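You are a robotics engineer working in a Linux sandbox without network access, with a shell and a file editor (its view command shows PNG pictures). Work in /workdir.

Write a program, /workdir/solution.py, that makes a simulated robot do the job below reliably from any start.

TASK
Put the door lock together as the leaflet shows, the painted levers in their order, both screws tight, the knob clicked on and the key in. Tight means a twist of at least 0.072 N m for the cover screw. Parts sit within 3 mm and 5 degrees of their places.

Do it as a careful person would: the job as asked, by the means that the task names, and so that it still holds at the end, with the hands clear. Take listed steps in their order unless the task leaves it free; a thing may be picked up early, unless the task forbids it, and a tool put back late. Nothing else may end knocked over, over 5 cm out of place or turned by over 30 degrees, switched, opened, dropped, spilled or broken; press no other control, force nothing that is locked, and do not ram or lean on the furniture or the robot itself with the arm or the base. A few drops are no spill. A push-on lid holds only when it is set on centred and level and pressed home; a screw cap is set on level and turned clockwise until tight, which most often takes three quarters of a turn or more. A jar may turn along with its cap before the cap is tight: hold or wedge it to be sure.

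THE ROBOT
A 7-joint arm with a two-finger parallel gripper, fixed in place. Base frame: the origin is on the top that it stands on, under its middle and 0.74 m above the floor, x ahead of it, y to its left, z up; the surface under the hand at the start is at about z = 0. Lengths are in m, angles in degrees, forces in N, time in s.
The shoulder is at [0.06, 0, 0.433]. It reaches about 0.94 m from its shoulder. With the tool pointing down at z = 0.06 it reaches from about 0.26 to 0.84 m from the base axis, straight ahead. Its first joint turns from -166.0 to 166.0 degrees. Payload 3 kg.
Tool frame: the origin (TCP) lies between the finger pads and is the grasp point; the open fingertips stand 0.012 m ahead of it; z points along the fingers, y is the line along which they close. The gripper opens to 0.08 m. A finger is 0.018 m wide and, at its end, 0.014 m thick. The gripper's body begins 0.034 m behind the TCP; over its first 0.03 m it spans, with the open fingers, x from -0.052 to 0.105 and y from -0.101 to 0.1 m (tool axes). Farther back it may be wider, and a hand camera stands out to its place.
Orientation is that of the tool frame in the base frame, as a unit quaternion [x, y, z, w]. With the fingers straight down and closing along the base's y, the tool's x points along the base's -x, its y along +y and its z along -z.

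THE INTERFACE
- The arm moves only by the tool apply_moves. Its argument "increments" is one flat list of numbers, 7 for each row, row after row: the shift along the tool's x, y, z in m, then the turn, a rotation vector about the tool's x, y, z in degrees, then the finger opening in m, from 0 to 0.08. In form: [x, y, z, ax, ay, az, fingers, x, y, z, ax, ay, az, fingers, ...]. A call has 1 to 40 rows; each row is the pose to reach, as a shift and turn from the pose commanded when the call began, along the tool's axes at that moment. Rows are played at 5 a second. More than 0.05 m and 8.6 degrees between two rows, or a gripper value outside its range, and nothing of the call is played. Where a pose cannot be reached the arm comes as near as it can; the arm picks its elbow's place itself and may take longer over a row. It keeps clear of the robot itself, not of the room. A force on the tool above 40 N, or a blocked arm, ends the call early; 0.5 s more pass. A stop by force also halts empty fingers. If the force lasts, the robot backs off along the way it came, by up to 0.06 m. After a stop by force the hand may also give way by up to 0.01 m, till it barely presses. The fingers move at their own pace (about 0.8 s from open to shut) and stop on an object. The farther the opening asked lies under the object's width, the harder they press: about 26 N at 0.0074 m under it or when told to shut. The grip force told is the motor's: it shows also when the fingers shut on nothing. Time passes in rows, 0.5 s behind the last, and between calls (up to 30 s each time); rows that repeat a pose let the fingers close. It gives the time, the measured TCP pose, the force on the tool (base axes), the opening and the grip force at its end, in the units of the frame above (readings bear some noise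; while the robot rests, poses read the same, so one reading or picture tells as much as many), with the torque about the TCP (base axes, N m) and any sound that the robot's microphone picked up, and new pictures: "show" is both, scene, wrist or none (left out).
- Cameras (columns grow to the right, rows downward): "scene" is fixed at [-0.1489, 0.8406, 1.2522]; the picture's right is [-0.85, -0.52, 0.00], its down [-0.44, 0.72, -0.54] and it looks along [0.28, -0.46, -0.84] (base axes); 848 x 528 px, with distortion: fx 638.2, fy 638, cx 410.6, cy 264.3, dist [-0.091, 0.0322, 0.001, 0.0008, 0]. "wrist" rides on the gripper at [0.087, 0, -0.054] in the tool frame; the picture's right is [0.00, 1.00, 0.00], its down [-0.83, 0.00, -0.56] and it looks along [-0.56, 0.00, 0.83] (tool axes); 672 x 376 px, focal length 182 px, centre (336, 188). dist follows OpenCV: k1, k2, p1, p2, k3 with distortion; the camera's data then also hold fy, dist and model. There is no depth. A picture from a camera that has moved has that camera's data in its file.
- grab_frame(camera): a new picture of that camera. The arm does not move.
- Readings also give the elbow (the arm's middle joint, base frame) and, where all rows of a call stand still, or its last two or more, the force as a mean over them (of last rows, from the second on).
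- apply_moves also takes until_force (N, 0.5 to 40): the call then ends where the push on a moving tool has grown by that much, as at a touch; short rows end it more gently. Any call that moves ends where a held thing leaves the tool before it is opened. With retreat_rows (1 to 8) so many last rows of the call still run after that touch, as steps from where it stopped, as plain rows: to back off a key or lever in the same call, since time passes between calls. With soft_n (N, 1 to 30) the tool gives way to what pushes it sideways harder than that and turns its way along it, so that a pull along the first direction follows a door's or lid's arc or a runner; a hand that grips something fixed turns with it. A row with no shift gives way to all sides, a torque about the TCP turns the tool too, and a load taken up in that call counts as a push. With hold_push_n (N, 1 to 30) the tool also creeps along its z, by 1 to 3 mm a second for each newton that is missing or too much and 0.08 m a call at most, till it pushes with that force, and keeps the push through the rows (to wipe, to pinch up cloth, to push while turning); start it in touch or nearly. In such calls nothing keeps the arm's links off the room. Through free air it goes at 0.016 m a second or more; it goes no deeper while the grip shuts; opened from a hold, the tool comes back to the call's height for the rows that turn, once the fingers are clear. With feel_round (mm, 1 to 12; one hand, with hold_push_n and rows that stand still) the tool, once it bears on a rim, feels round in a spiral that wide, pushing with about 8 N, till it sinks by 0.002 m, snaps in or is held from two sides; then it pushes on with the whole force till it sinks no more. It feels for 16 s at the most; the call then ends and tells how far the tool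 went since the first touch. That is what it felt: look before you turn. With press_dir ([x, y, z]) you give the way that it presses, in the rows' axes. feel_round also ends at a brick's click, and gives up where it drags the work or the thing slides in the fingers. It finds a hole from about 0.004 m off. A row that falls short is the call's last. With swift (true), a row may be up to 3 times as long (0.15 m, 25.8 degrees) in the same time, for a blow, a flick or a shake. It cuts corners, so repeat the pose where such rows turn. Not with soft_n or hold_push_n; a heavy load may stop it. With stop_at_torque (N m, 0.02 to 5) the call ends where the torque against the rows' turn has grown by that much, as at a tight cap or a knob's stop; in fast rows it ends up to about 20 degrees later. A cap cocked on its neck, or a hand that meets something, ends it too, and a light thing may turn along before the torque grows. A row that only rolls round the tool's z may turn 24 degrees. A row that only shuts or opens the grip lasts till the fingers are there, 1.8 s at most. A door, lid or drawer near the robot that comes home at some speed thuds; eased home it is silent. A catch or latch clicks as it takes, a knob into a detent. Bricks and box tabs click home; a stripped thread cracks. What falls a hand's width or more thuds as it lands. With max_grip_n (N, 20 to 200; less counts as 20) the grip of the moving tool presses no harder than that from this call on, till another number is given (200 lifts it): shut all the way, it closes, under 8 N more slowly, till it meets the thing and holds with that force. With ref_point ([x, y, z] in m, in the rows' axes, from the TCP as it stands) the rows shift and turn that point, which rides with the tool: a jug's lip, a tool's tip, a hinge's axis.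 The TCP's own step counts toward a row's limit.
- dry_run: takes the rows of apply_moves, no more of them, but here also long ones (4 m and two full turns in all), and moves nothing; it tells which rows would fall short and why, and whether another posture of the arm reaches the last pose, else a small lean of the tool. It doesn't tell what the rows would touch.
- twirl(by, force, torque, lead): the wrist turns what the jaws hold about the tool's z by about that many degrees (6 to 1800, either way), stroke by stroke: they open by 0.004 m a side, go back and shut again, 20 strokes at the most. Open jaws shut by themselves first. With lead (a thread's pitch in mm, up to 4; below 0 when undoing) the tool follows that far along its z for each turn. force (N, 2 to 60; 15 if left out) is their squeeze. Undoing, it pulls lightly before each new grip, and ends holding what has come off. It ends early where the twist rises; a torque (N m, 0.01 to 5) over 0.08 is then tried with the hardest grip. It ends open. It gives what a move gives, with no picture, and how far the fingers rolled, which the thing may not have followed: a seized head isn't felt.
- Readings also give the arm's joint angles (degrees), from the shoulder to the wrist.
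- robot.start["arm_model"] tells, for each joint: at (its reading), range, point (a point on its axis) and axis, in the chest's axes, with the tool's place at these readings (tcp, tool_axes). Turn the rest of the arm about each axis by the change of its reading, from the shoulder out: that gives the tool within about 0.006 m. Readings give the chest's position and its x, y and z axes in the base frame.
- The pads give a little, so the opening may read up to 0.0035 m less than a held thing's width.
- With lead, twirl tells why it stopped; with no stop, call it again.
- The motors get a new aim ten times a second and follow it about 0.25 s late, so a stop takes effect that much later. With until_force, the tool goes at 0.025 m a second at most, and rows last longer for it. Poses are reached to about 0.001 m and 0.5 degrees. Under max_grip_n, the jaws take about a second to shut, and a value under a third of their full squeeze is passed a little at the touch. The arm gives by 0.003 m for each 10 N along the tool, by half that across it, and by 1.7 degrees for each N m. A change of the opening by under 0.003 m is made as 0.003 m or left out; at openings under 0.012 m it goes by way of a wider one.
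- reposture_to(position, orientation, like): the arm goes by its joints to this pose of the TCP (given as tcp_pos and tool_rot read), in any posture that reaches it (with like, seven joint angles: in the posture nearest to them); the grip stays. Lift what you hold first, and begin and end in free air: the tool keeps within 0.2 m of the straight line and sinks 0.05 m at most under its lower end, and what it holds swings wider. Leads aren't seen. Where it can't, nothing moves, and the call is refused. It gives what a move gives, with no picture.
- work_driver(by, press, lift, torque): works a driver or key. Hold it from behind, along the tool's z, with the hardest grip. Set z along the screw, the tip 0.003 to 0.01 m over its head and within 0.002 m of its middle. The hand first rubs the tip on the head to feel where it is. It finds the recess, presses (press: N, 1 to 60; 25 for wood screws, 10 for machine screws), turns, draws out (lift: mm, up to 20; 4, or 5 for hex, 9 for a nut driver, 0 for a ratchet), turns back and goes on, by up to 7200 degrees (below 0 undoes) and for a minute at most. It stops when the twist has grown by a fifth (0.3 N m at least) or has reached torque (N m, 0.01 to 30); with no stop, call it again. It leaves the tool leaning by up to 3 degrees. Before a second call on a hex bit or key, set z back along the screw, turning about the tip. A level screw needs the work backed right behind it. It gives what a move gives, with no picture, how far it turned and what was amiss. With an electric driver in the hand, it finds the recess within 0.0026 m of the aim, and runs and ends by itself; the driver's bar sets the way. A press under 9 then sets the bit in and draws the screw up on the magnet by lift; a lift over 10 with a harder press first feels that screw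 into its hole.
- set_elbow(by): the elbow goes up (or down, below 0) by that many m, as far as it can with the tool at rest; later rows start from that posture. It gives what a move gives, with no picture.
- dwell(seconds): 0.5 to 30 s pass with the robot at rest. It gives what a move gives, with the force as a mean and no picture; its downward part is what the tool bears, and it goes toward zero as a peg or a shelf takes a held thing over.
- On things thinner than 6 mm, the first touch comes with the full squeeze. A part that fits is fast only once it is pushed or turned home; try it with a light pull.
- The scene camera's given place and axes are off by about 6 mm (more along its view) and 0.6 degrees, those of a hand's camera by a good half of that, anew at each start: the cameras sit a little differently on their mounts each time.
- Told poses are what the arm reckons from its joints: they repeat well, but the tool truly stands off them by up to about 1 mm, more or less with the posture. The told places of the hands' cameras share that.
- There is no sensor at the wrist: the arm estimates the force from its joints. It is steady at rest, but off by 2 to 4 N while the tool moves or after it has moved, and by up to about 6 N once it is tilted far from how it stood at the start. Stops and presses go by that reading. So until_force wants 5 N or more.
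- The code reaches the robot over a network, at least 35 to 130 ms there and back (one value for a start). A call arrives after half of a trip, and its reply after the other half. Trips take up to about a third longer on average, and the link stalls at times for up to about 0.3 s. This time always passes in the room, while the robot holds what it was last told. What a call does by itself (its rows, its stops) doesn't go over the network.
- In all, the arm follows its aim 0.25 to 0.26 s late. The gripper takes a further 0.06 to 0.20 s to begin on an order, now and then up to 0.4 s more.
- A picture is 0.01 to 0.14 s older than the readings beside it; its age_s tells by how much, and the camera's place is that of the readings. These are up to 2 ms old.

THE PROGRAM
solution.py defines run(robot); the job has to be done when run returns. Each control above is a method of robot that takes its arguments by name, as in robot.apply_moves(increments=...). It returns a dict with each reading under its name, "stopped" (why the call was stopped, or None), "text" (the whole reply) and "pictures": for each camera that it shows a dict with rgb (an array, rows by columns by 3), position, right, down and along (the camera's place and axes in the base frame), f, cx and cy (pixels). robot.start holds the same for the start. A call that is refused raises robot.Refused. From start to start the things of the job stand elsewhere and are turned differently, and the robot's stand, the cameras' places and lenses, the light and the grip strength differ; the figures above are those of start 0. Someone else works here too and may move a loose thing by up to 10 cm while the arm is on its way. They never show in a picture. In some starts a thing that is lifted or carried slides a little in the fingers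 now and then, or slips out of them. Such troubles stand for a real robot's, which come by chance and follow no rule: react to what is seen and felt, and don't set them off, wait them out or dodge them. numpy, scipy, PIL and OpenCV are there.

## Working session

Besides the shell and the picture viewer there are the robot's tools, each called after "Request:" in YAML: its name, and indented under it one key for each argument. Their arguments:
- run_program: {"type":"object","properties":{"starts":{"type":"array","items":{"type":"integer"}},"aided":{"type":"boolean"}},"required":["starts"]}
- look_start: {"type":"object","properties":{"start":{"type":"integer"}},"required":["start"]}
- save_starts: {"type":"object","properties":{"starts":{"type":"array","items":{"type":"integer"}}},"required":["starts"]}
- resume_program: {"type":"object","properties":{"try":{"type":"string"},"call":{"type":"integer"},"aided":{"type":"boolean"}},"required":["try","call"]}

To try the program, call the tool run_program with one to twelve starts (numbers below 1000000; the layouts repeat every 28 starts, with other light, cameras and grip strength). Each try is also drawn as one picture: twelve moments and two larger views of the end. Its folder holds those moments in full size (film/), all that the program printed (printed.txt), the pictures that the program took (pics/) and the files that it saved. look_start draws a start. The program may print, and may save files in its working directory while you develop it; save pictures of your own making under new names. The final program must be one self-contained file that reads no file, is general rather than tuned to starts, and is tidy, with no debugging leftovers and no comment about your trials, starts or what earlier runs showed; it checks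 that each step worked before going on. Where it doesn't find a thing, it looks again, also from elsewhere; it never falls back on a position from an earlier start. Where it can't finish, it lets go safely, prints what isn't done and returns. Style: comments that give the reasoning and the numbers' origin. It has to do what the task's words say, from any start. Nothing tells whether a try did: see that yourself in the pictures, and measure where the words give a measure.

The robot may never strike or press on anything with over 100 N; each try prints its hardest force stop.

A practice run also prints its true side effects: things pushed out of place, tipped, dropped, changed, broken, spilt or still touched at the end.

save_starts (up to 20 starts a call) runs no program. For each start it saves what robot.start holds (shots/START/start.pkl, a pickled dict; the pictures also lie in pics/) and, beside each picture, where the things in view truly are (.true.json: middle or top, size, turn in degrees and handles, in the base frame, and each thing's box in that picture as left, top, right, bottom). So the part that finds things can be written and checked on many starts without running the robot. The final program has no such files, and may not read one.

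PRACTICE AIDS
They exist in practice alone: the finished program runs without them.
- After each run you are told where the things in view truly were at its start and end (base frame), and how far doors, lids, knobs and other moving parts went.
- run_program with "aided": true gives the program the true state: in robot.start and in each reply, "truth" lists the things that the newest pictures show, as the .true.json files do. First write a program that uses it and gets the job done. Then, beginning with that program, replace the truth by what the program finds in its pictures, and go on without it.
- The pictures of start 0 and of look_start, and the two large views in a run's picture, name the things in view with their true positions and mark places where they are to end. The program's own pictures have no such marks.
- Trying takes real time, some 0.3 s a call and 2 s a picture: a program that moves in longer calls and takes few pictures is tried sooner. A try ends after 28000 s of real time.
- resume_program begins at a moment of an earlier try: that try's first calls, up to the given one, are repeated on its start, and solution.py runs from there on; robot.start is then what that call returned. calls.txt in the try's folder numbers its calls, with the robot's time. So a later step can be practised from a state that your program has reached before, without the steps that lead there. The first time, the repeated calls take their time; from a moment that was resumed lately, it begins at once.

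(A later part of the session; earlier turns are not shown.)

View /workdir/v/a.png

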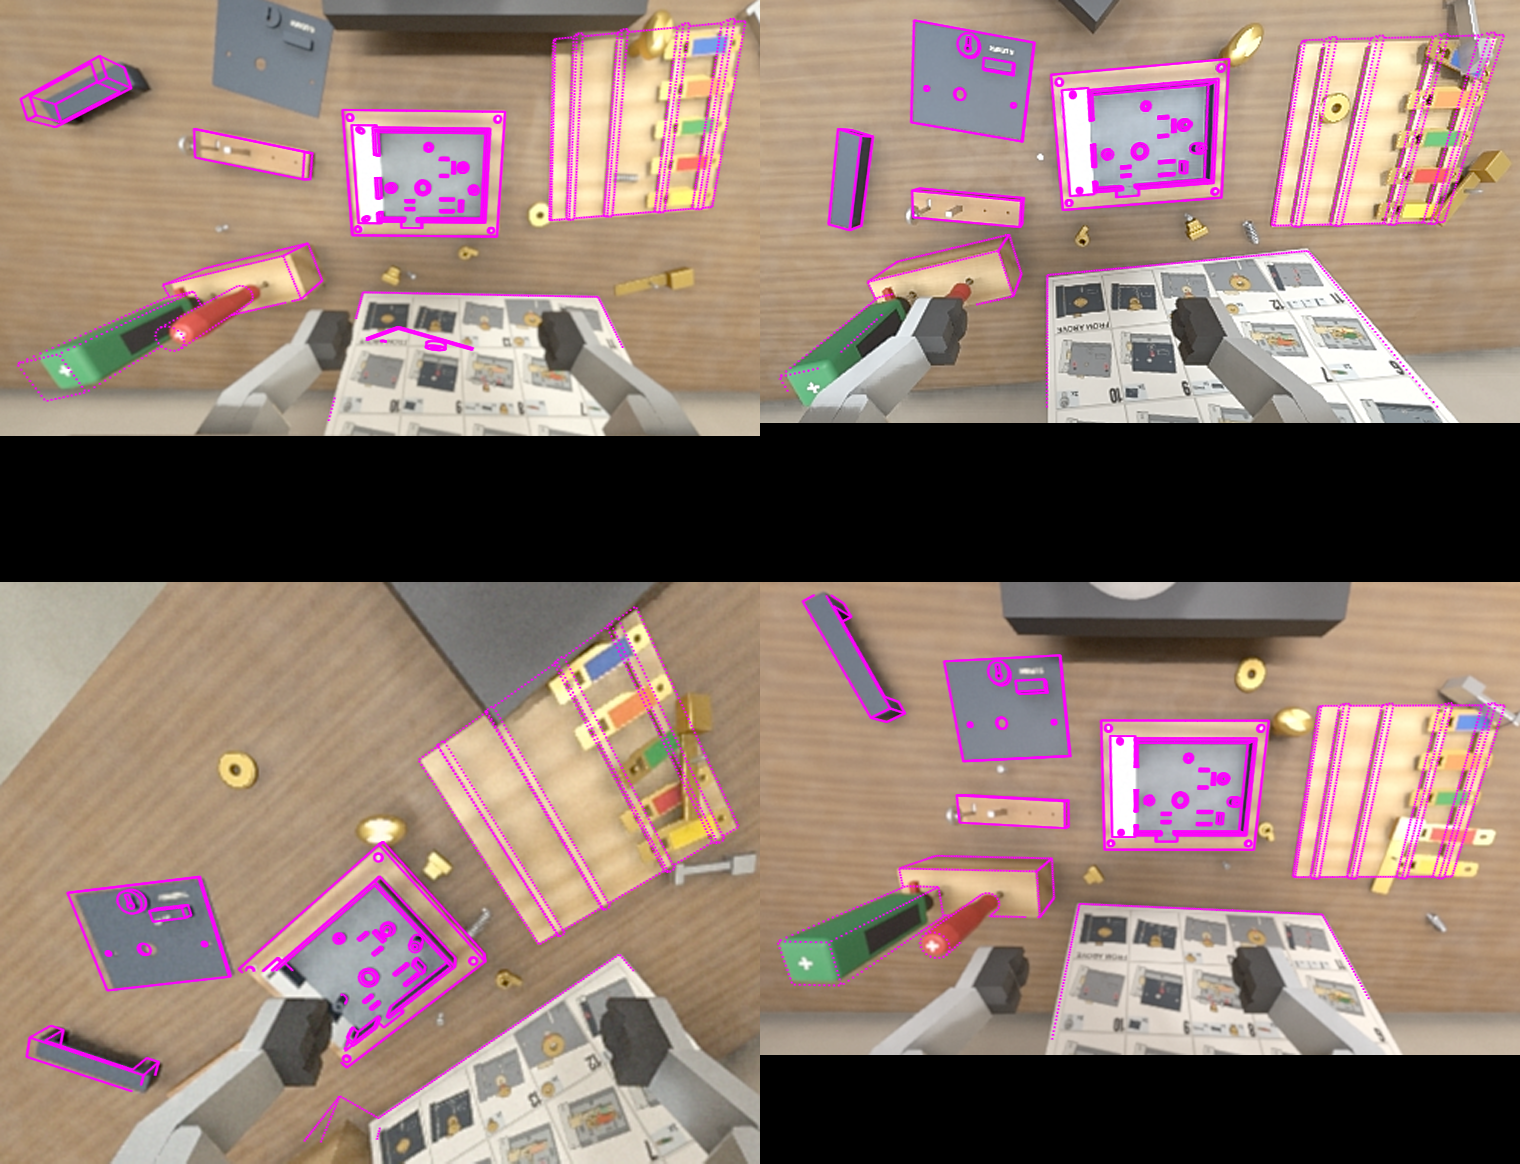

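```bash
cd /workdir; ls; ls src dev runs; wc -l src/*.py dev/*.py; cat src/a_geometry.py src/b_kinematics.py
```

```text
dev
pics
runs
shots
solution.py
src
start0
v
dev:
__pycache__
base0.py
calib0.pkl
calib0.py
calib1.pkl
cam.py
collect_main.py
exp1.py
exp_lib.py
fit1.py
fit2.py
kin.py
ld.py
lv.py
meas.py
mf.py
mk.sh
modelfit.py
mount14.pkl
sheet.py
t.py
view0.py

runs:
003_start1
004_start0
005_start0
006_start18
007_start0
007_start14
007_start16
007_start19
007_start23
008_start14
009_start14
010_start14
011_start14
012_start14
013_start18
013_start20
013_start3
013_start5

src:
a_geometry.py
b_kinematics.py
c_shapes.py
d_parts.py
e_view.py
f_arm.py
g_search.py
  136 src/a_geometry.py
  165 src/b_kinematics.py
  155 src/c_shapes.py
   79 src/d_parts.py
  117 src/e_view.py
   53 src/f_arm.py
  195 src/g_search.py
   22 dev/base0.py
   34 dev/calib0.py
   30 dev/cam.py
   64 dev/collect_main.py
    8 dev/exp1.py
   86 dev/exp_lib.py
   18 dev/fit1.py
   19 dev/fit2.py
   50 dev/kin.py
   14 dev/ld.py
    8 dev/lv.py
   37 dev/meas.py
   45 dev/mf.py
   55 dev/modelfit.py
    7 dev/sheet.py
   15 dev/t.py
   51 dev/view0.py
 1463 total
import cv2
import numpy as np
from scipy.spatial import ConvexHull
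from scipy.spatial.transform import Rotation

MM = 1e-3
X, Y, Z = np.eye(3)


# ----------------------------------------------------------------------------
# Poses (4 x 4 matrices; metres and degrees)
# ----------------------------------------------------------------------------

def rot(axis, degrees):
    """Rotation(s) about the x, y or z axis (0, 1, 2)."""
    a = np.radians(np.asarray(degrees, float))
    i, j = (axis + 1) % 3, (axis + 2) % 3
    R = np.zeros(a.shape + (3, 3))
    R[..., axis, axis] = 1
    R[..., i, i] = R[..., j, j] = np.cos(a)
    R[..., j, i] = np.sin(a)
    R[..., i, j] = -np.sin(a)
    return R


def turn(vector):
    """Rotation(s) from rotation vectors in degrees."""
    return Rotation.from_rotvec(vector, degrees=True).as_matrix()


def turn_of(R):
    """Rotation vector(s) in degrees."""
    return Rotation.from_matrix(R[..., :3, :3]).as_rotvec(degrees=True)


def pose(position=(0, 0, 0), R=np.eye(3)):
    position = np.asarray(position, float)
    T = np.zeros(np.broadcast_shapes(position.shape[:-1], R.shape[:-2]) + (4, 4))
    T[..., :3, :3], T[..., :3, 3], T[..., 3, 3] = R, position, 1
    return T


def at(x=0, y=0, z=0, yaw=0):
    """A level pose given in millimetres."""
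    return pose(np.array([x, y, z]) * MM, rot(2, yaw))


def inv(T):
    return np.linalg.inv(T)


def carry(T, points):
    """Points (n x 3) carried by one pose or a stack of poses."""
    return points @ np.swapaxes(T[..., :3, :3], -1, -2) + T[..., None, :3, 3]


def spot(T, point):
    """One point carried by a pose."""
    return T[..., :3, :3] @ point + T[..., :3, 3]


def length(v):
    return np.sqrt(np.einsum('...i,...i->...', v, v))


def unit(v):
    return v / np.maximum(length(v), 1e-12)[..., None]


def wrap(degrees, period=360):
    return (degrees + period / 2) % period - period / 2


def yaw_of(T):
    return np.degrees(np.arctan2(T[..., 1, 0], T[..., 0, 0]))


def tilt_of(T):
    return np.degrees(np.arccos(np.clip(T[..., 2, 2], -1, 1)))


def between(A, B, fractions):
    """Poses on the straight way from A to B."""
    f = np.asarray(fractions, float)[:, None]
    D = inv(A) @ B
    return A @ pose(f * D[:3, 3], turn(f * turn_of(D)))


def grid(*axes):
    """Every combination of the given values, one per row."""
    return np.stack(np.meshgrid(*axes, indexing='ij'), -1).reshape(-1, len(axes)).astype(float)


def nudge(motion):
    """Small motion(s), in mm and degrees, as pose(s)."""
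    return pose(motion[..., :3] * MM, turn(motion[..., 3:]))


def block(T, low, high, round_=False):
    """An obstacle: the box, or upright cylinder, between two corners (mm) in frame T."""
    low, high = np.array(low) * MM, np.array(high) * MM
    return T @ pose((low + high) / 2), (high - low) / 2, round_


def nearby(blocks, points, margin):
    low, high = points.min(0) - margin, points.max(0) + margin
    return [(T, half, round_) for T, half, round_ in blocks
            if (np.abs(T[:3, 3] - (low + high) / 2) < np.abs(T[:3, :3]) @ half + (high - low) / 2).all()]


def gap(points, radii, blocks, horizon=0.04):
    """Least distance (up to the horizon) between spheres (... x n x 3) and blocks; negative where they overlap."""
    best = np.full(points.shape[:-2], horizon)
    if not points.size:
        return best
    flat = np.ascontiguousarray(points.reshape(-1, 3).T, np.float32)
    for T, half, round_ in nearby(blocks, flat.T, horizon + np.max(radii)):
        R = T[:3, :3].T.astype(np.float32)
        d = np.abs(R @ flat - (R @ T[:3, 3:]).astype(np.float32))
        if round_:
            d[0], d[1] = np.sqrt(d[0] * d[0] + d[1] * d[1]), -1
        d -= half[:, None].astype(np.float32)
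        outside = np.maximum(d, 0)
        d = np.sqrt((outside * outside).sum(0)) + np.minimum(d.max(0), 0)
        best = np.minimum(best, (d.reshape(points.shape[:-1]) - radii).min(-1))
    return best


def shadowed(eye, points, blocks):
    """Which points (n x 3) the blocks hide from an eye."""
    hidden = np.zeros(len(points), bool)
    for T, half, _ in nearby(blocks, np.r_[points, [eye]], 0):
        origin, rays = (eye - T[:3, 3]) @ T[:3, :3], T[:3, :3].T @ (points - eye).T + 1e-12
        a, b = (-half - origin)[:, None] / rays, (half - origin)[:, None] / rays
        hidden |= np.maximum(np.minimum(a, b).max(0), 0) < np.minimum(np.maximum(a, b).min(0), 1)
    return hidden
# ----------------------------------------------------------------------------
# The arm's kinematics and outline
# ----------------------------------------------------------------------------

# Link lengths and joint ranges as robot.start["arm_model"] gives them, written
# for the posture in which all readings are zero (the arm points straight up).
SHOULDER = np.array([0.06, 0.0, 0.433])
UPPER_ARM = np.array([0.0825, 0.0, 0.316])
FOREARM = np.array([-0.0825, 0.0, 0.384])
WRIST_TO_TCP = np.array([-0.088, 0.0, 0.207])
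RANGES = np.array([[-164, 164], [-99, 99], [-164, 164], [6, 174], [-164, 164], [-33, 120], [-209, 119]], float)
FINGERS_DOWN = np.diag([-1.0, 1.0, -1.0])
FINGERTIP = 12 * MM

# The robot's own stand: its plate (which overhangs the bench), the foot under
# it, the base, and the column of the first joint.
STAND = [block(np.eye(4), *corners) for corners in (
    ((-200, -200, 70), (160, 200, 100)), ((-130, -130, 0), (130, 130, 70)),
    ((-100, -98, 100), (135, 98, 240)), ((-5, -65, 240), (125, 65, 500)),
    ((-200, -200, 100), (-110, 200, 1500)))]


def links(q):
    """Frames of the upper arm, the forearm, the wrist and the tool for joint angles (... x 7)."""
    q = np.asarray(q, float)
    R3 = rot(2, q[..., 0]) @ rot(1, q[..., 1]) @ rot(2, q[..., 2])
    R4 = R3 @ rot(1, q[..., 3])
    R5 = R4 @ rot(2, q[..., 4])
    R6 = R5 @ rot(1, q[..., 5])
    wrist = SHOULDER + R3 @ UPPER_ARM + R4 @ FOREARM
    return (pose(SHOULDER, R3), pose(wrist, R5), pose(wrist, R6),
            pose(wrist + R6 @ WRIST_TO_TCP, R6 @ rot(2, q[..., 6])))


def tool_pose(q):
    return links(q)[3]


def slack(q):
    """Degrees left to the nearest end of a joint's range."""
    return np.minimum(q - RANGES[:, 0], RANGES[:, 1] - q).min(-1)


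def postures(T, step=8.0):
    """All postures that reach a tool pose, in closed form for a series of last joint angles."""
    q7 = np.arange(RANGES[6, 0] + 4, RANGES[6, 1], step)
    R6 = T[:3, :3] @ rot(2, -q7)
    reach = T[:3, 3] - R6 @ WRIST_TO_TCP - SHOULDER
    a, b = length(UPPER_ARM), length(FOREARM)
    found = []
    with np.errstate(invalid='ignore', divide='ignore'):
        bend = np.arccos((length(reach) ** 2 - a * a - b * b) / (2 * a * b))
        q4 = np.degrees(bend + np.arctan2(*UPPER_ARM[::2]) - np.arctan2(*FOREARM[::2]))
        u = rot(1, -q4) @ UPPER_ARM + FOREARM
        w = np.einsum('nji,nj->ni', R6, reach)
        roll = np.degrees(np.arcsin(-w[:, 1] / u[:, 0]))
        for q5 in (roll, wrap(180 - roll)):
            q6 = wrap(np.degrees(np.arctan2(u[:, 0] * np.cos(np.radians(q5)), u[:, 2]) - np.arctan2(w[:, 0], w[:, 2])))
            M = R6 @ rot(1, -q6) @ rot(2, -q5) @ rot(1, -q4)
            for s in (1, -1):
                q1 = np.degrees(np.arctan2(s * M[:, 1, 2], s * M[:, 0, 2]))
                q3 = np.degrees(np.arctan2(s * M[:, 2, 1], -s * M[:, 2, 0]))
                found.append(np.stack([q1, s * tilt_of(M), q3, q4, q5, q6, q7], 1))
    q = np.concatenate(found)
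    return q[slack(q) > 0]


def follow(q, path):
    """Postures (steps x n x 7) along tool poses, by the least joint motion, as the controller moves."""
    q, out = np.array(q, float), []
    for T in path:
        for _ in range(2):
            upper, fore, wrist, tool = links(q)
            axes = np.stack([np.broadcast_to(Z, (len(q), 3)), rot(2, q[:, 0]) @ Y, upper[:, :3, 2], upper[:, :3, 1],
                             fore[:, :3, 2], fore[:, :3, 1], tool[:, :3, 2]], 1)
            pivots = np.stack([upper[:, :3, 3]] * 3 + [spot(upper, UPPER_ARM)] + [wrist[:, :3, 3]] * 2
                              + [tool[:, :3, 3]], 1)
            J = np.concatenate([np.cross(axes, tool[:, None, :3, 3] - pivots), axes], 2)
            error = np.c_[T[:3, 3] - tool[:, :3, 3], np.radians(turn_of(T @ inv(tool)))]
            q = q + np.degrees(J @ np.linalg.solve(np.swapaxes(J, 1, 2) @ J + 1e-5 * np.eye(6), error[..., None]))[..., 0]
        out.append(q)
    return np.array(out)


def spheres(*groups):
    """Spheres (x, y, z, radius) from groups of coordinates in mm."""
    return np.concatenate([grid(*(np.atleast_1d(v) for v in group)) for group in groups]) * MM


# The links and the hand as spheres, sized from pictures of the robot.
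LINK_SPHERES = (
    spheres((0, 0, [130, 220], 62), (82, [-50, 50], 316, 62)),
    spheres((0, 0, [-290, -220], 60), (0, -40, -170, 50), (0, -85, [-120, -60], 42), (0, -75, 0, 54)),
    spheres((0, 0, 0, 56), (-88, 0, [-40, 5, 50], 48)))
PALM_SPHERES = spheres(
    ([-12, 12], np.linspace(-92, 92, 14), -42, 8), (0, np.linspace(-82, 82, 7), [-62, -104], 24),
    (0, [-66, 66], -130, 30), (95, [-8, 8], -66, 21), (40, 0, -90, 12), (62, 0, -80, 12),
    (-41, [-7, 7], [-52, -72], 13))


def finger_spheres(opening):
    one = spheres(([-5.5, 0, 5.5], [4, 10.5], [8, 0], 4), ([-5, 5], 13, -11, 6), ([-5, 5], 19, -22, 7))
    one[:, 1] += opening / 2
    return np.concatenate([one, one * [1, -1, 1, 1]])


def hand_spheres(opening):
    return np.concatenate([PALM_SPHERES, finger_spheres(opening)])


def clearance(q, hand, blocks):
    """Least distance of the arm and the hand's spheres to the blocks, the stand and the shoulder."""
    groups = LINK_SPHERES + (hand,)
    points = np.concatenate([carry(T, s[:, :3]) for T, s in zip(links(q), groups)], -2)
    radii = np.concatenate([s[:, 3] for s in groups])
    n = len(LINK_SPHERES[0])
    least = np.minimum(gap(points, radii, blocks), gap(points[..., 2:, :], radii[2:], STAND))
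    for side, drop in ((-0.065, 0), (0.065, 0), (-0.04, 0.09), (0.04, 0.09)):
        bulge = SHOULDER + rot(2, q[..., 0]) @ np.array([0, side, -drop])
        least = np.minimum(least, (length(points[..., n:, :] - bulge[..., None, :]) - radii[n:]).min(-1) - 0.06)
    return least


def plan_route(start, goal, hand, blocks, margin, rng):
    """Postures between which the joints can run straight with the margin kept (a two-tree random search).

    Near either end, which may itself be closer to something, the margin grows with the tool's way.
    """
    ends = np.array([start, goal])
    end_room = clearance(ends, hand, blocks) - 1.5 * MM
    end_points = tool_pose(ends)[:, :3, 3]

    def free_share(a, b):
        """How much of the way from a to b is free."""
        f = np.linspace(0, 1, int(np.abs((b - a) * [1, 1, 0.7, 0.7, 0.4, 0.4, 0.25]).sum() / 2.5) + 3)
        q = a + f[:, None] * (b - a)
        away = length(tool_pose(q)[:, None, :3, 3] - end_points)
        hit = clearance(q, hand, blocks) < np.minimum(margin, (end_room + 0.15 * away).min(1))
        return f[max(hit.argmax() - 2, 0)] if hit.any() else 1.0

    if free_share(start, goal) == 1:
        return [start, goal]
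    trees = [[[start]], [[goal]]]
    for attempt in range(300):
        grown, other = trees[attempt % 2], trees[1 - attempt % 2]
        # Samples lean back and open the elbow, which lifts the hand over the bench.
        sample = start + rng.uniform(-0.1, 1.1) * (goal - start) + rng.normal(0, 6 + attempt / 3, 7)
        sample[1] *= rng.uniform(0, 1)
        sample[3] -= rng.uniform(0, 30)
        sample = np.clip(sample, RANGES[:, 0] + 6, RANGES[:, 1] - 6)
        branch = min(grown, key=lambda way: length(way[-1] - sample))
        share = free_share(branch[-1], sample)
        if share == 0:
            continue
        branch = branch + [branch[-1] + share * (sample - branch[-1])]
        grown.append(branch)
        meeting = min(other, key=lambda way: length(way[-1] - branch[-1]))
        if free_share(branch[-1], meeting[-1]) == 1:
            way = (branch + meeting[::-1])[::1 if attempt % 2 == 0 else -1]
            route, i = [way[0]], 0
            while i < len(way) - 1:
                i = next(j for j in range(len(way) - 1, i, -1) if j == i + 1 or free_share(way[i], way[j]) == 1)
                route.append(way[i])
            return route
    return None
```

```bash
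cd /workdir; cat src/c_shapes.py src/d_parts.py
```

```text
# ----------------------------------------------------------------------------
# Shapes. A solid is a list of faces, a face a list of loops (its rim, then its
# holes) that run anticlockwise as seen from outside. Solids are given in mm.
# ----------------------------------------------------------------------------

def circle(radius, x=0, y=0, sides=20):
    a = np.arange(sides) * 2 * np.pi / sides
    return np.c_[x + radius * np.cos(a), y + radius * np.sin(a)]


def rectangle(x0, x1, y0, y1):
    return np.array([[x0, y0], [x1, y0], [x1, y1], [x0, y1]], float)


def level(outline, z):
    return np.c_[outline, np.full(len(outline), float(z))]


def band(lower, upper):
    """The faces between two loops."""
    return [[quad] for quad in np.stack([lower, np.roll(lower, -1, 0), np.roll(upper, -1, 0), upper], 1)]


def prism(outline, z0, z1, holes=()):
    loops = [np.array(outline, float)] + [np.array(hole, float)[::-1] for hole in holes]
    faces = [[level(loop, z1) for loop in loops], [level(loop[::-1], z0) for loop in loops]]
    return faces + [face for loop in loops for face in band(level(loop, z0), level(loop, z1))]


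def box(x0, x1, y0, y1, z0, z1):
    return prism(rectangle(x0, x1, y0, y1), z0, z1)


def loft(loops):
    return [[loops[0][::-1]], [loops[-1]]] + [face for a, b in zip(loops, loops[1:]) for face in band(a, b)]


def lathe(profile, x=0, y=0, sides=20):
    """A round solid from (radius, z) pairs, bottom first."""
    return loft([level(circle(radius, x, y, sides), z) for radius, z in profile])


def mark(outline, z):
    """Something flat on an upper face: paint, or the mouth of a blind hole."""
    return [[level(outline, z)]]


def moved(solid, R=np.eye(3), shift=(0, 0, 0)):
    return [[loop @ R.T + shift for loop in face] for face in solid]


class Shape:
    """Solids prepared for matching with pictures: points along their edges, and what hides them."""

    def __init__(self, solids, spacing=1.5):
        triangles, normals, edges, self.boxes = [], [], {}, []
        for number, solid in enumerate(solids):
            for face in solid:
                normal = unit(np.cross(face[0], np.roll(face[0], -1, 0)).sum(0))
                for loop in face:
                    if len(solid) > 1:
                        triangles += [loop[[0, i, i + 1]] for i in range(1, len(loop) - 1)]
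                        normals += [normal] * (len(loop) - 2)
                    corners = list(map(tuple, loop))
                    for a, b in zip(corners, corners[1:] + corners[:1]):
                        edges.setdefault((number, frozenset((a, b))), [a, b, normal, normal])[3] = normal
            corners = np.concatenate([face[0] for face in solid])
            if len(solid) > 1:
                low, high = corners.min(0), corners.max(0)
                round_ = length((corners - (low + high) / 2)[:, :2]).max() < 0.51 * (high - low)[:2].min()
                self.boxes.append((low, high, round_))
        self.triangles, self.normals = np.array(triangles) * MM, np.array(normals)
        self.corners = np.unique(self.triangles.reshape(-1, 3), axis=0)
        self.low, self.high = self.corners.min(0), self.corners.max(0)
        self.middle = (self.low + self.high) / 2
        self.radius = length(self.corners - self.middle).max()

        self.edges = np.array(list(edges.values()))
        a, b, left, right = self.edges.transpose(1, 0, 2)
        count = np.maximum(np.round(length(b - a) / spacing), 1).astype(int)
        edge = np.repeat(np.arange(len(a)), count)
        share = np.concatenate([(np.arange(n) + 0.5) / n for n in count])
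        points = (a[edge] + share[:, None] * (b - a)[edge]) * MM
        left, right = left[edge], right[edge]
        sharp = ((left * right).sum(1) < np.cos(np.radians(33))) | (left == right).all(1)
        # Where two solids meet flush, or one lies in the other, no edge shows.
        over_left, over_right, over_both = (self.holds(points + 0.2 * MM * d)
                                            for d in (left - right, right - left, left + right))
        keep = ~(over_left & over_right) & ((over_left | over_right) == over_both) | (left == right).all(1)
        keep = np.where(sharp, keep, ~over_both)
        self.edge, self.share = edge[keep], share[keep]
        self.points, self.left, self.right, self.sharp = points[keep], left[keep], right[keep], sharp[keep]
        self.steps = ((b - a) / count[:, None])[self.edge] * MM

    def crossings(self, eye, points, side=1, short=0.0):
        """How often the sight line to each point enters the solids (side -1: leaves them)."""
        height = ((eye - self.triangles[:, 0]) * self.normals).sum(1)
        facing = side * height > 0
        a, b, c = (self.triangles[facing] - eye).transpose(1, 0, 2)
        rays = points - eye
        signs = [rays @ np.cross(p, q).T < 0 for p, q in ((a, b), (b, c), (c, a))]
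        passed = side * (rays @ self.normals[facing].T + height[facing]) < -short
        through = passed & (signs[0] == signs[1]) & (signs[0] == signs[2])
        # The triangles of a hole run the other way round and cancel those of its face.
        return side * (2 * (through & signs[0]).sum(1) - through.sum(1))

    def holds(self, points):
        far = np.array([0.31, 0.47, 0.83])
        return self.crossings(far, points) > self.crossings(far, points, -1)

    def hides(self, eye, points):
        return self.crossings(eye, points, short=0.15 * MM) > 0

    def visible(self, eye):
        """Indices of the edge points that show from an eye (in the shape's frame)."""
        rays = eye - self.points
        left, right = (rays * self.left).sum(1) > 0, (rays * self.right).sum(1) > 0
        shown = np.flatnonzero(np.where(self.sharp, left | right, left != right))
        return shown[~self.hides(eye, self.points[shown])]

    def blocks(self, T):
        return [block(T, *bounds) for bounds in self.boxes]


class Thing(Shape):
    """A shape with what the search needs: its colour, points that have it, and the ways it can lie."""

    def __init__(self, colour, solids, coloured=None, stance=None, spacing=1.5):
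        super().__init__(solids, spacing)
        rng = np.random.default_rng(0)
        inner = rng.uniform(self.low, self.high, (1500, 3))
        inner = inner[self.holds(inner)]
        self.colour, self.centre, self.loose = colour, inner.mean(0), stance is None
        self.swatches = inner[:48] if coloured is None else rng.uniform(*coloured, (48, 3)) * MM
        self.rests = np.array([stance]) if stance is not None else self.stable_rests(rng)

        # Edge points for the search, those first that show from most sides.
        shown = np.full(len(self.points), 0.3 if self.loose else 1e-6) * np.where(self.sharp, 1, 0.3)
        for eye in rot(2, np.arange(10, 360, 45)) @ np.array([0.15, 0, 0.25]) + self.middle:
            shown[self.visible(eye)] += 1
        self.samples = np.argsort(rng.exponential(size=len(shown)) / (shown * length(self.steps)))

    def stable_rests(self, rng):
        """Upright for one half; for the other, on faces of the hull that the centre of mass lies over."""
        hull = ConvexHull(self.corners)
        normals, offsets = hull.equations[:, :3], hull.equations[:, 3]
        feet = self.centre - normals * (normals @ self.centre + offsets)[:, None]
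        a, b, c = self.corners[hull.simplices].transpose(1, 0, 2)
        chance = length(np.cross(b - a, c - a)) * ((feet @ normals.T + offsets).max(1) < 0.01 * MM)
        return np.array([np.eye(3)] * 24 + [Rotation.align_vectors(-Z, normal)[0].as_matrix()
                                            for normal in rng.choice(normals, 24, p=chance / chance.sum())])

    def foot(self, T):
        """Height of the lowest corner."""
        return (T[..., 2, :3] @ self.corners.T).min(-1) + T[..., 2, 3]
# ----------------------------------------------------------------------------
# The things of the job, measured from close pictures (mm). Each stands on z = 0
# of its frame and is turned as it sits in the case: x toward the keep, y toward
# the snib.
# ----------------------------------------------------------------------------

BOARD, FLOOR, RIM = 22, 25, 45
SPINDLE_AXIS, KEY_AXIS, PIVOT = (14, 16), (5, -42), (-46, -14)
POSTS = ((-62, 18), (60, 16))


def ring(outer, inner, z0, z1, x=0, y=0):
    return prism(circle(outer, x, y), z0, z1, [circle(inner, x, y)])


def case_solids():
    walls = [(-80, -77, -65, 65), (-77, 80, -65, -62), (-77, 21.7, 62, 65), (42.3, 80, 62, 65),
             (77, 80, -62, -30), (77, 80, 2, 31), (77, 80, 53, 62)]
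    ribs = [(-24, -12, -3.5, -0.3), (-24, -12, -27.7, -24.5), (-33.8, -30.7, -22, -6), (-33, -13, 31.6, 34.5),
            (-33, -13, 49.5, 52.4), (28, 40, 34.5, 37.5), (28, 40, 46.5, 49.5)]
    return ([box(-104, 127.3, -91.4, 91.4, 0, BOARD), box(-80, 80, -65, 65, BOARD, FLOOR),
             box(80, 115, -71, 71, BOARD, FLOOR), box(16, 48, 65, 78, BOARD, FLOOR),
             box(-46.5, -42, 34.5, 49.5, FLOOR, 39),
             ring(11, 7.3, FLOOR, 28, *SPINDLE_AXIS), ring(6, 3.5, FLOOR, 28.5, *KEY_AXIS),
             lathe([(7.5, FLOOR), (7.5, 29)], *PIVOT), lathe([(3.5, 29), (3.5, 41.8), (1.8, RIM)], *PIVOT)]
            + [box(*wall, FLOOR, RIM) for wall in walls] + [box(*rib, FLOOR, 28.8) for rib in ribs]
            + [ring(6.5, 2.8, FLOOR, RIM, *post) for post in POSTS]
            + [lathe([(3, FLOOR), (3, 38.5), (1.6, 41)], 101, y) for y in (-63, 63)]
            + [lathe([(4.5, BOARD), (4.5, 23.5)], x, y) for x in (-94, 117.3) for y in (-81.4, 81.4)])


def lever(colour, belly):
    """A lever about its pivot hole; the five differ in how far the belly bulges."""
    outline = [(-9.5, -6), (-6, -10), (23.5, -10), (35, -belly), (65, -belly), (74, -11), (92, -11), (92, 11.5),
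               (10, 11.5), (-6, 10), (-9.5, 6)]
    return Thing(colour, [prism(outline, 0, 2.4, [circle(4), rectangle(59.5, 67.5, -7, 7), rectangle(71.5, 80, -4, 4)]),
                          mark(rectangle(8, 56, -10, 10), 2.4)], ((9, -9, 2.4), (55, 9, 2.4)))


def knob_solids():
    rings = ((20, 11.6, 26), (25.9, 16.1, 30), (27, 16.5, 40.4), (24.5, 13.4, 44), (18.1, 10, 47.7))
    return [lathe([(11, 0), (11, 26)]), loft([level(circle(1) * [a, b], z) for a, b, z in rings])]


UPRIGHT, LEAFLET_LEAN = np.eye(3), rot(0, 59)
SCREW = Thing('grey', [lathe([(2.3, 0), (2.3, 12)]), lathe([(4.3, 12), (4.3, 14.5), (3.3, 16)])], spacing=1)
THINGS = {
    'case': Thing('grey', case_solids(), ((-75, -60, 25), (112, 60, 27)), UPRIGHT),
    'leaflet': Thing('grey', [box(-211, 211, 0, 307, -1, 0)], None, LEAFLET_LEAN, 4),
    'drivers': Thing('green', [box(-95, 95, -35, 35, 0, 70), box(21.5, 63.5, -21, 21, 100, 226),
                               lathe([(14, 100), (14, 196)], -40.5, 0)], ((25, -17, 130), (60, 17, 226)), UPRIGHT, 4),
    'rack': Thing('wood', [box(-130, 130, -128, 128, 0, 6)]
                  + [box(x - 4, x + 4, -128, 128, 6, 15) for x in (-102, -42, 40, 100.5)], None, UPRIGHT, 4),
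    'pin block': Thing('wood', [box(-79, 79, -20, 20, 0, 23)], None, UPRIGHT, 2),
    'cover': Thing('grey', [prism(rectangle(-80, 80, -65, 65), 0, 2.5,
                                  [circle(3.1, *POSTS[0]), circle(3.1, *POSTS[1]), circle(7.7, *SPINDLE_AXIS)]),
                            box(-57.4, -18.2, -33.5, -20.3, 2.5, 12.5), lathe([(14, 2.5), (14, 8.5)], 5, -46),
                            mark(circle(3.8, *KEY_AXIS), 8.5), mark(rectangle(2.6, 7.4, -55.4, -45), 8.5)]),
    'keep': Thing('grey', [box(-15.5, 15.5, -71, 71, 21.5, 24), box(12.6, 15.5, -71, 71, 0, 21.5),
                           box(-15.5, 12.6, -71, -55, 0, 21.5), box(-15.5, 12.6, 55, 71, 0, 21.5)]),
    'red lever': lever('red', 13.3), 'blue lever': lever('blue', 15.5), 'green lever': lever('green', 14),
    'orange lever': lever('orange', 16), 'yellow lever': lever('yellow', 17),
    'latch bolt': Thing('grey', [box(-50.5, -43.4, -12, 10.6, 0, 15), box(-43.4, 12.7, -2, 6, 0, 13), moved(
        prism([(12.7, 0), (50.3, 0), (50.3, 2.8), (37.8, 17), (12.7, 17)], -12, 8), rot(0, 90))]),
    'deadbolt': Thing('brass', [box(-62, 25.4, -10, 10, 0, 3), box(25.4, 62, -15, 15, 0, 16),
                                lathe([(3, 3), (3, 16.5), (1.6, 19)], -2.7, 0)]),
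    'knob': Thing('brass', knob_solids()),
    'rose': Thing('brass', [lathe([(20, 0), (20, 7.5), (17.3, 10)], sides=32), mark(circle(6.1), 10)]),
    'snib': Thing('brass', [box(-14, 14, 2.3, 12.3, 0, 19), box(-9.3, 9.3, -3.2, 2.3, 0, 14),
                            box(-8, 8, -12.3, -3.2, 0, 14)]),
    'follower': Thing('brass', [lathe([(6.8, 0), (6.8, 3.5)]), lathe([(10, 3.5), (10, 16.5)]),
                                box(-9, -2.2, 4, 20.5, 4, 14.6),
                                prism(circle(6.8), 16.5, 22.5, [rectangle(-4.3, 4.3, -4.3, 4.3)])]),
    'key': Thing('grey', [moved(prism(circle(13, 0, 60), -2.1, 2.1, [circle(5.6, 0, 62)]), rot(2, 90) @ rot(0, 90)),
                          lathe([(3, 0), (3, 48)]), box(-1.5, 1.5, -13, -2, 5, 18)]),
    'spindle': Thing('grey', [box(-4, 4, -4, 4, 0, 56)]),
    'spring': Thing('grey', [moved(lathe([(7, -18), (7, 18)]), rot(1, 90), (0, 0, 7))]),
    'first screw': SCREW, 'second screw': SCREW,
}
```

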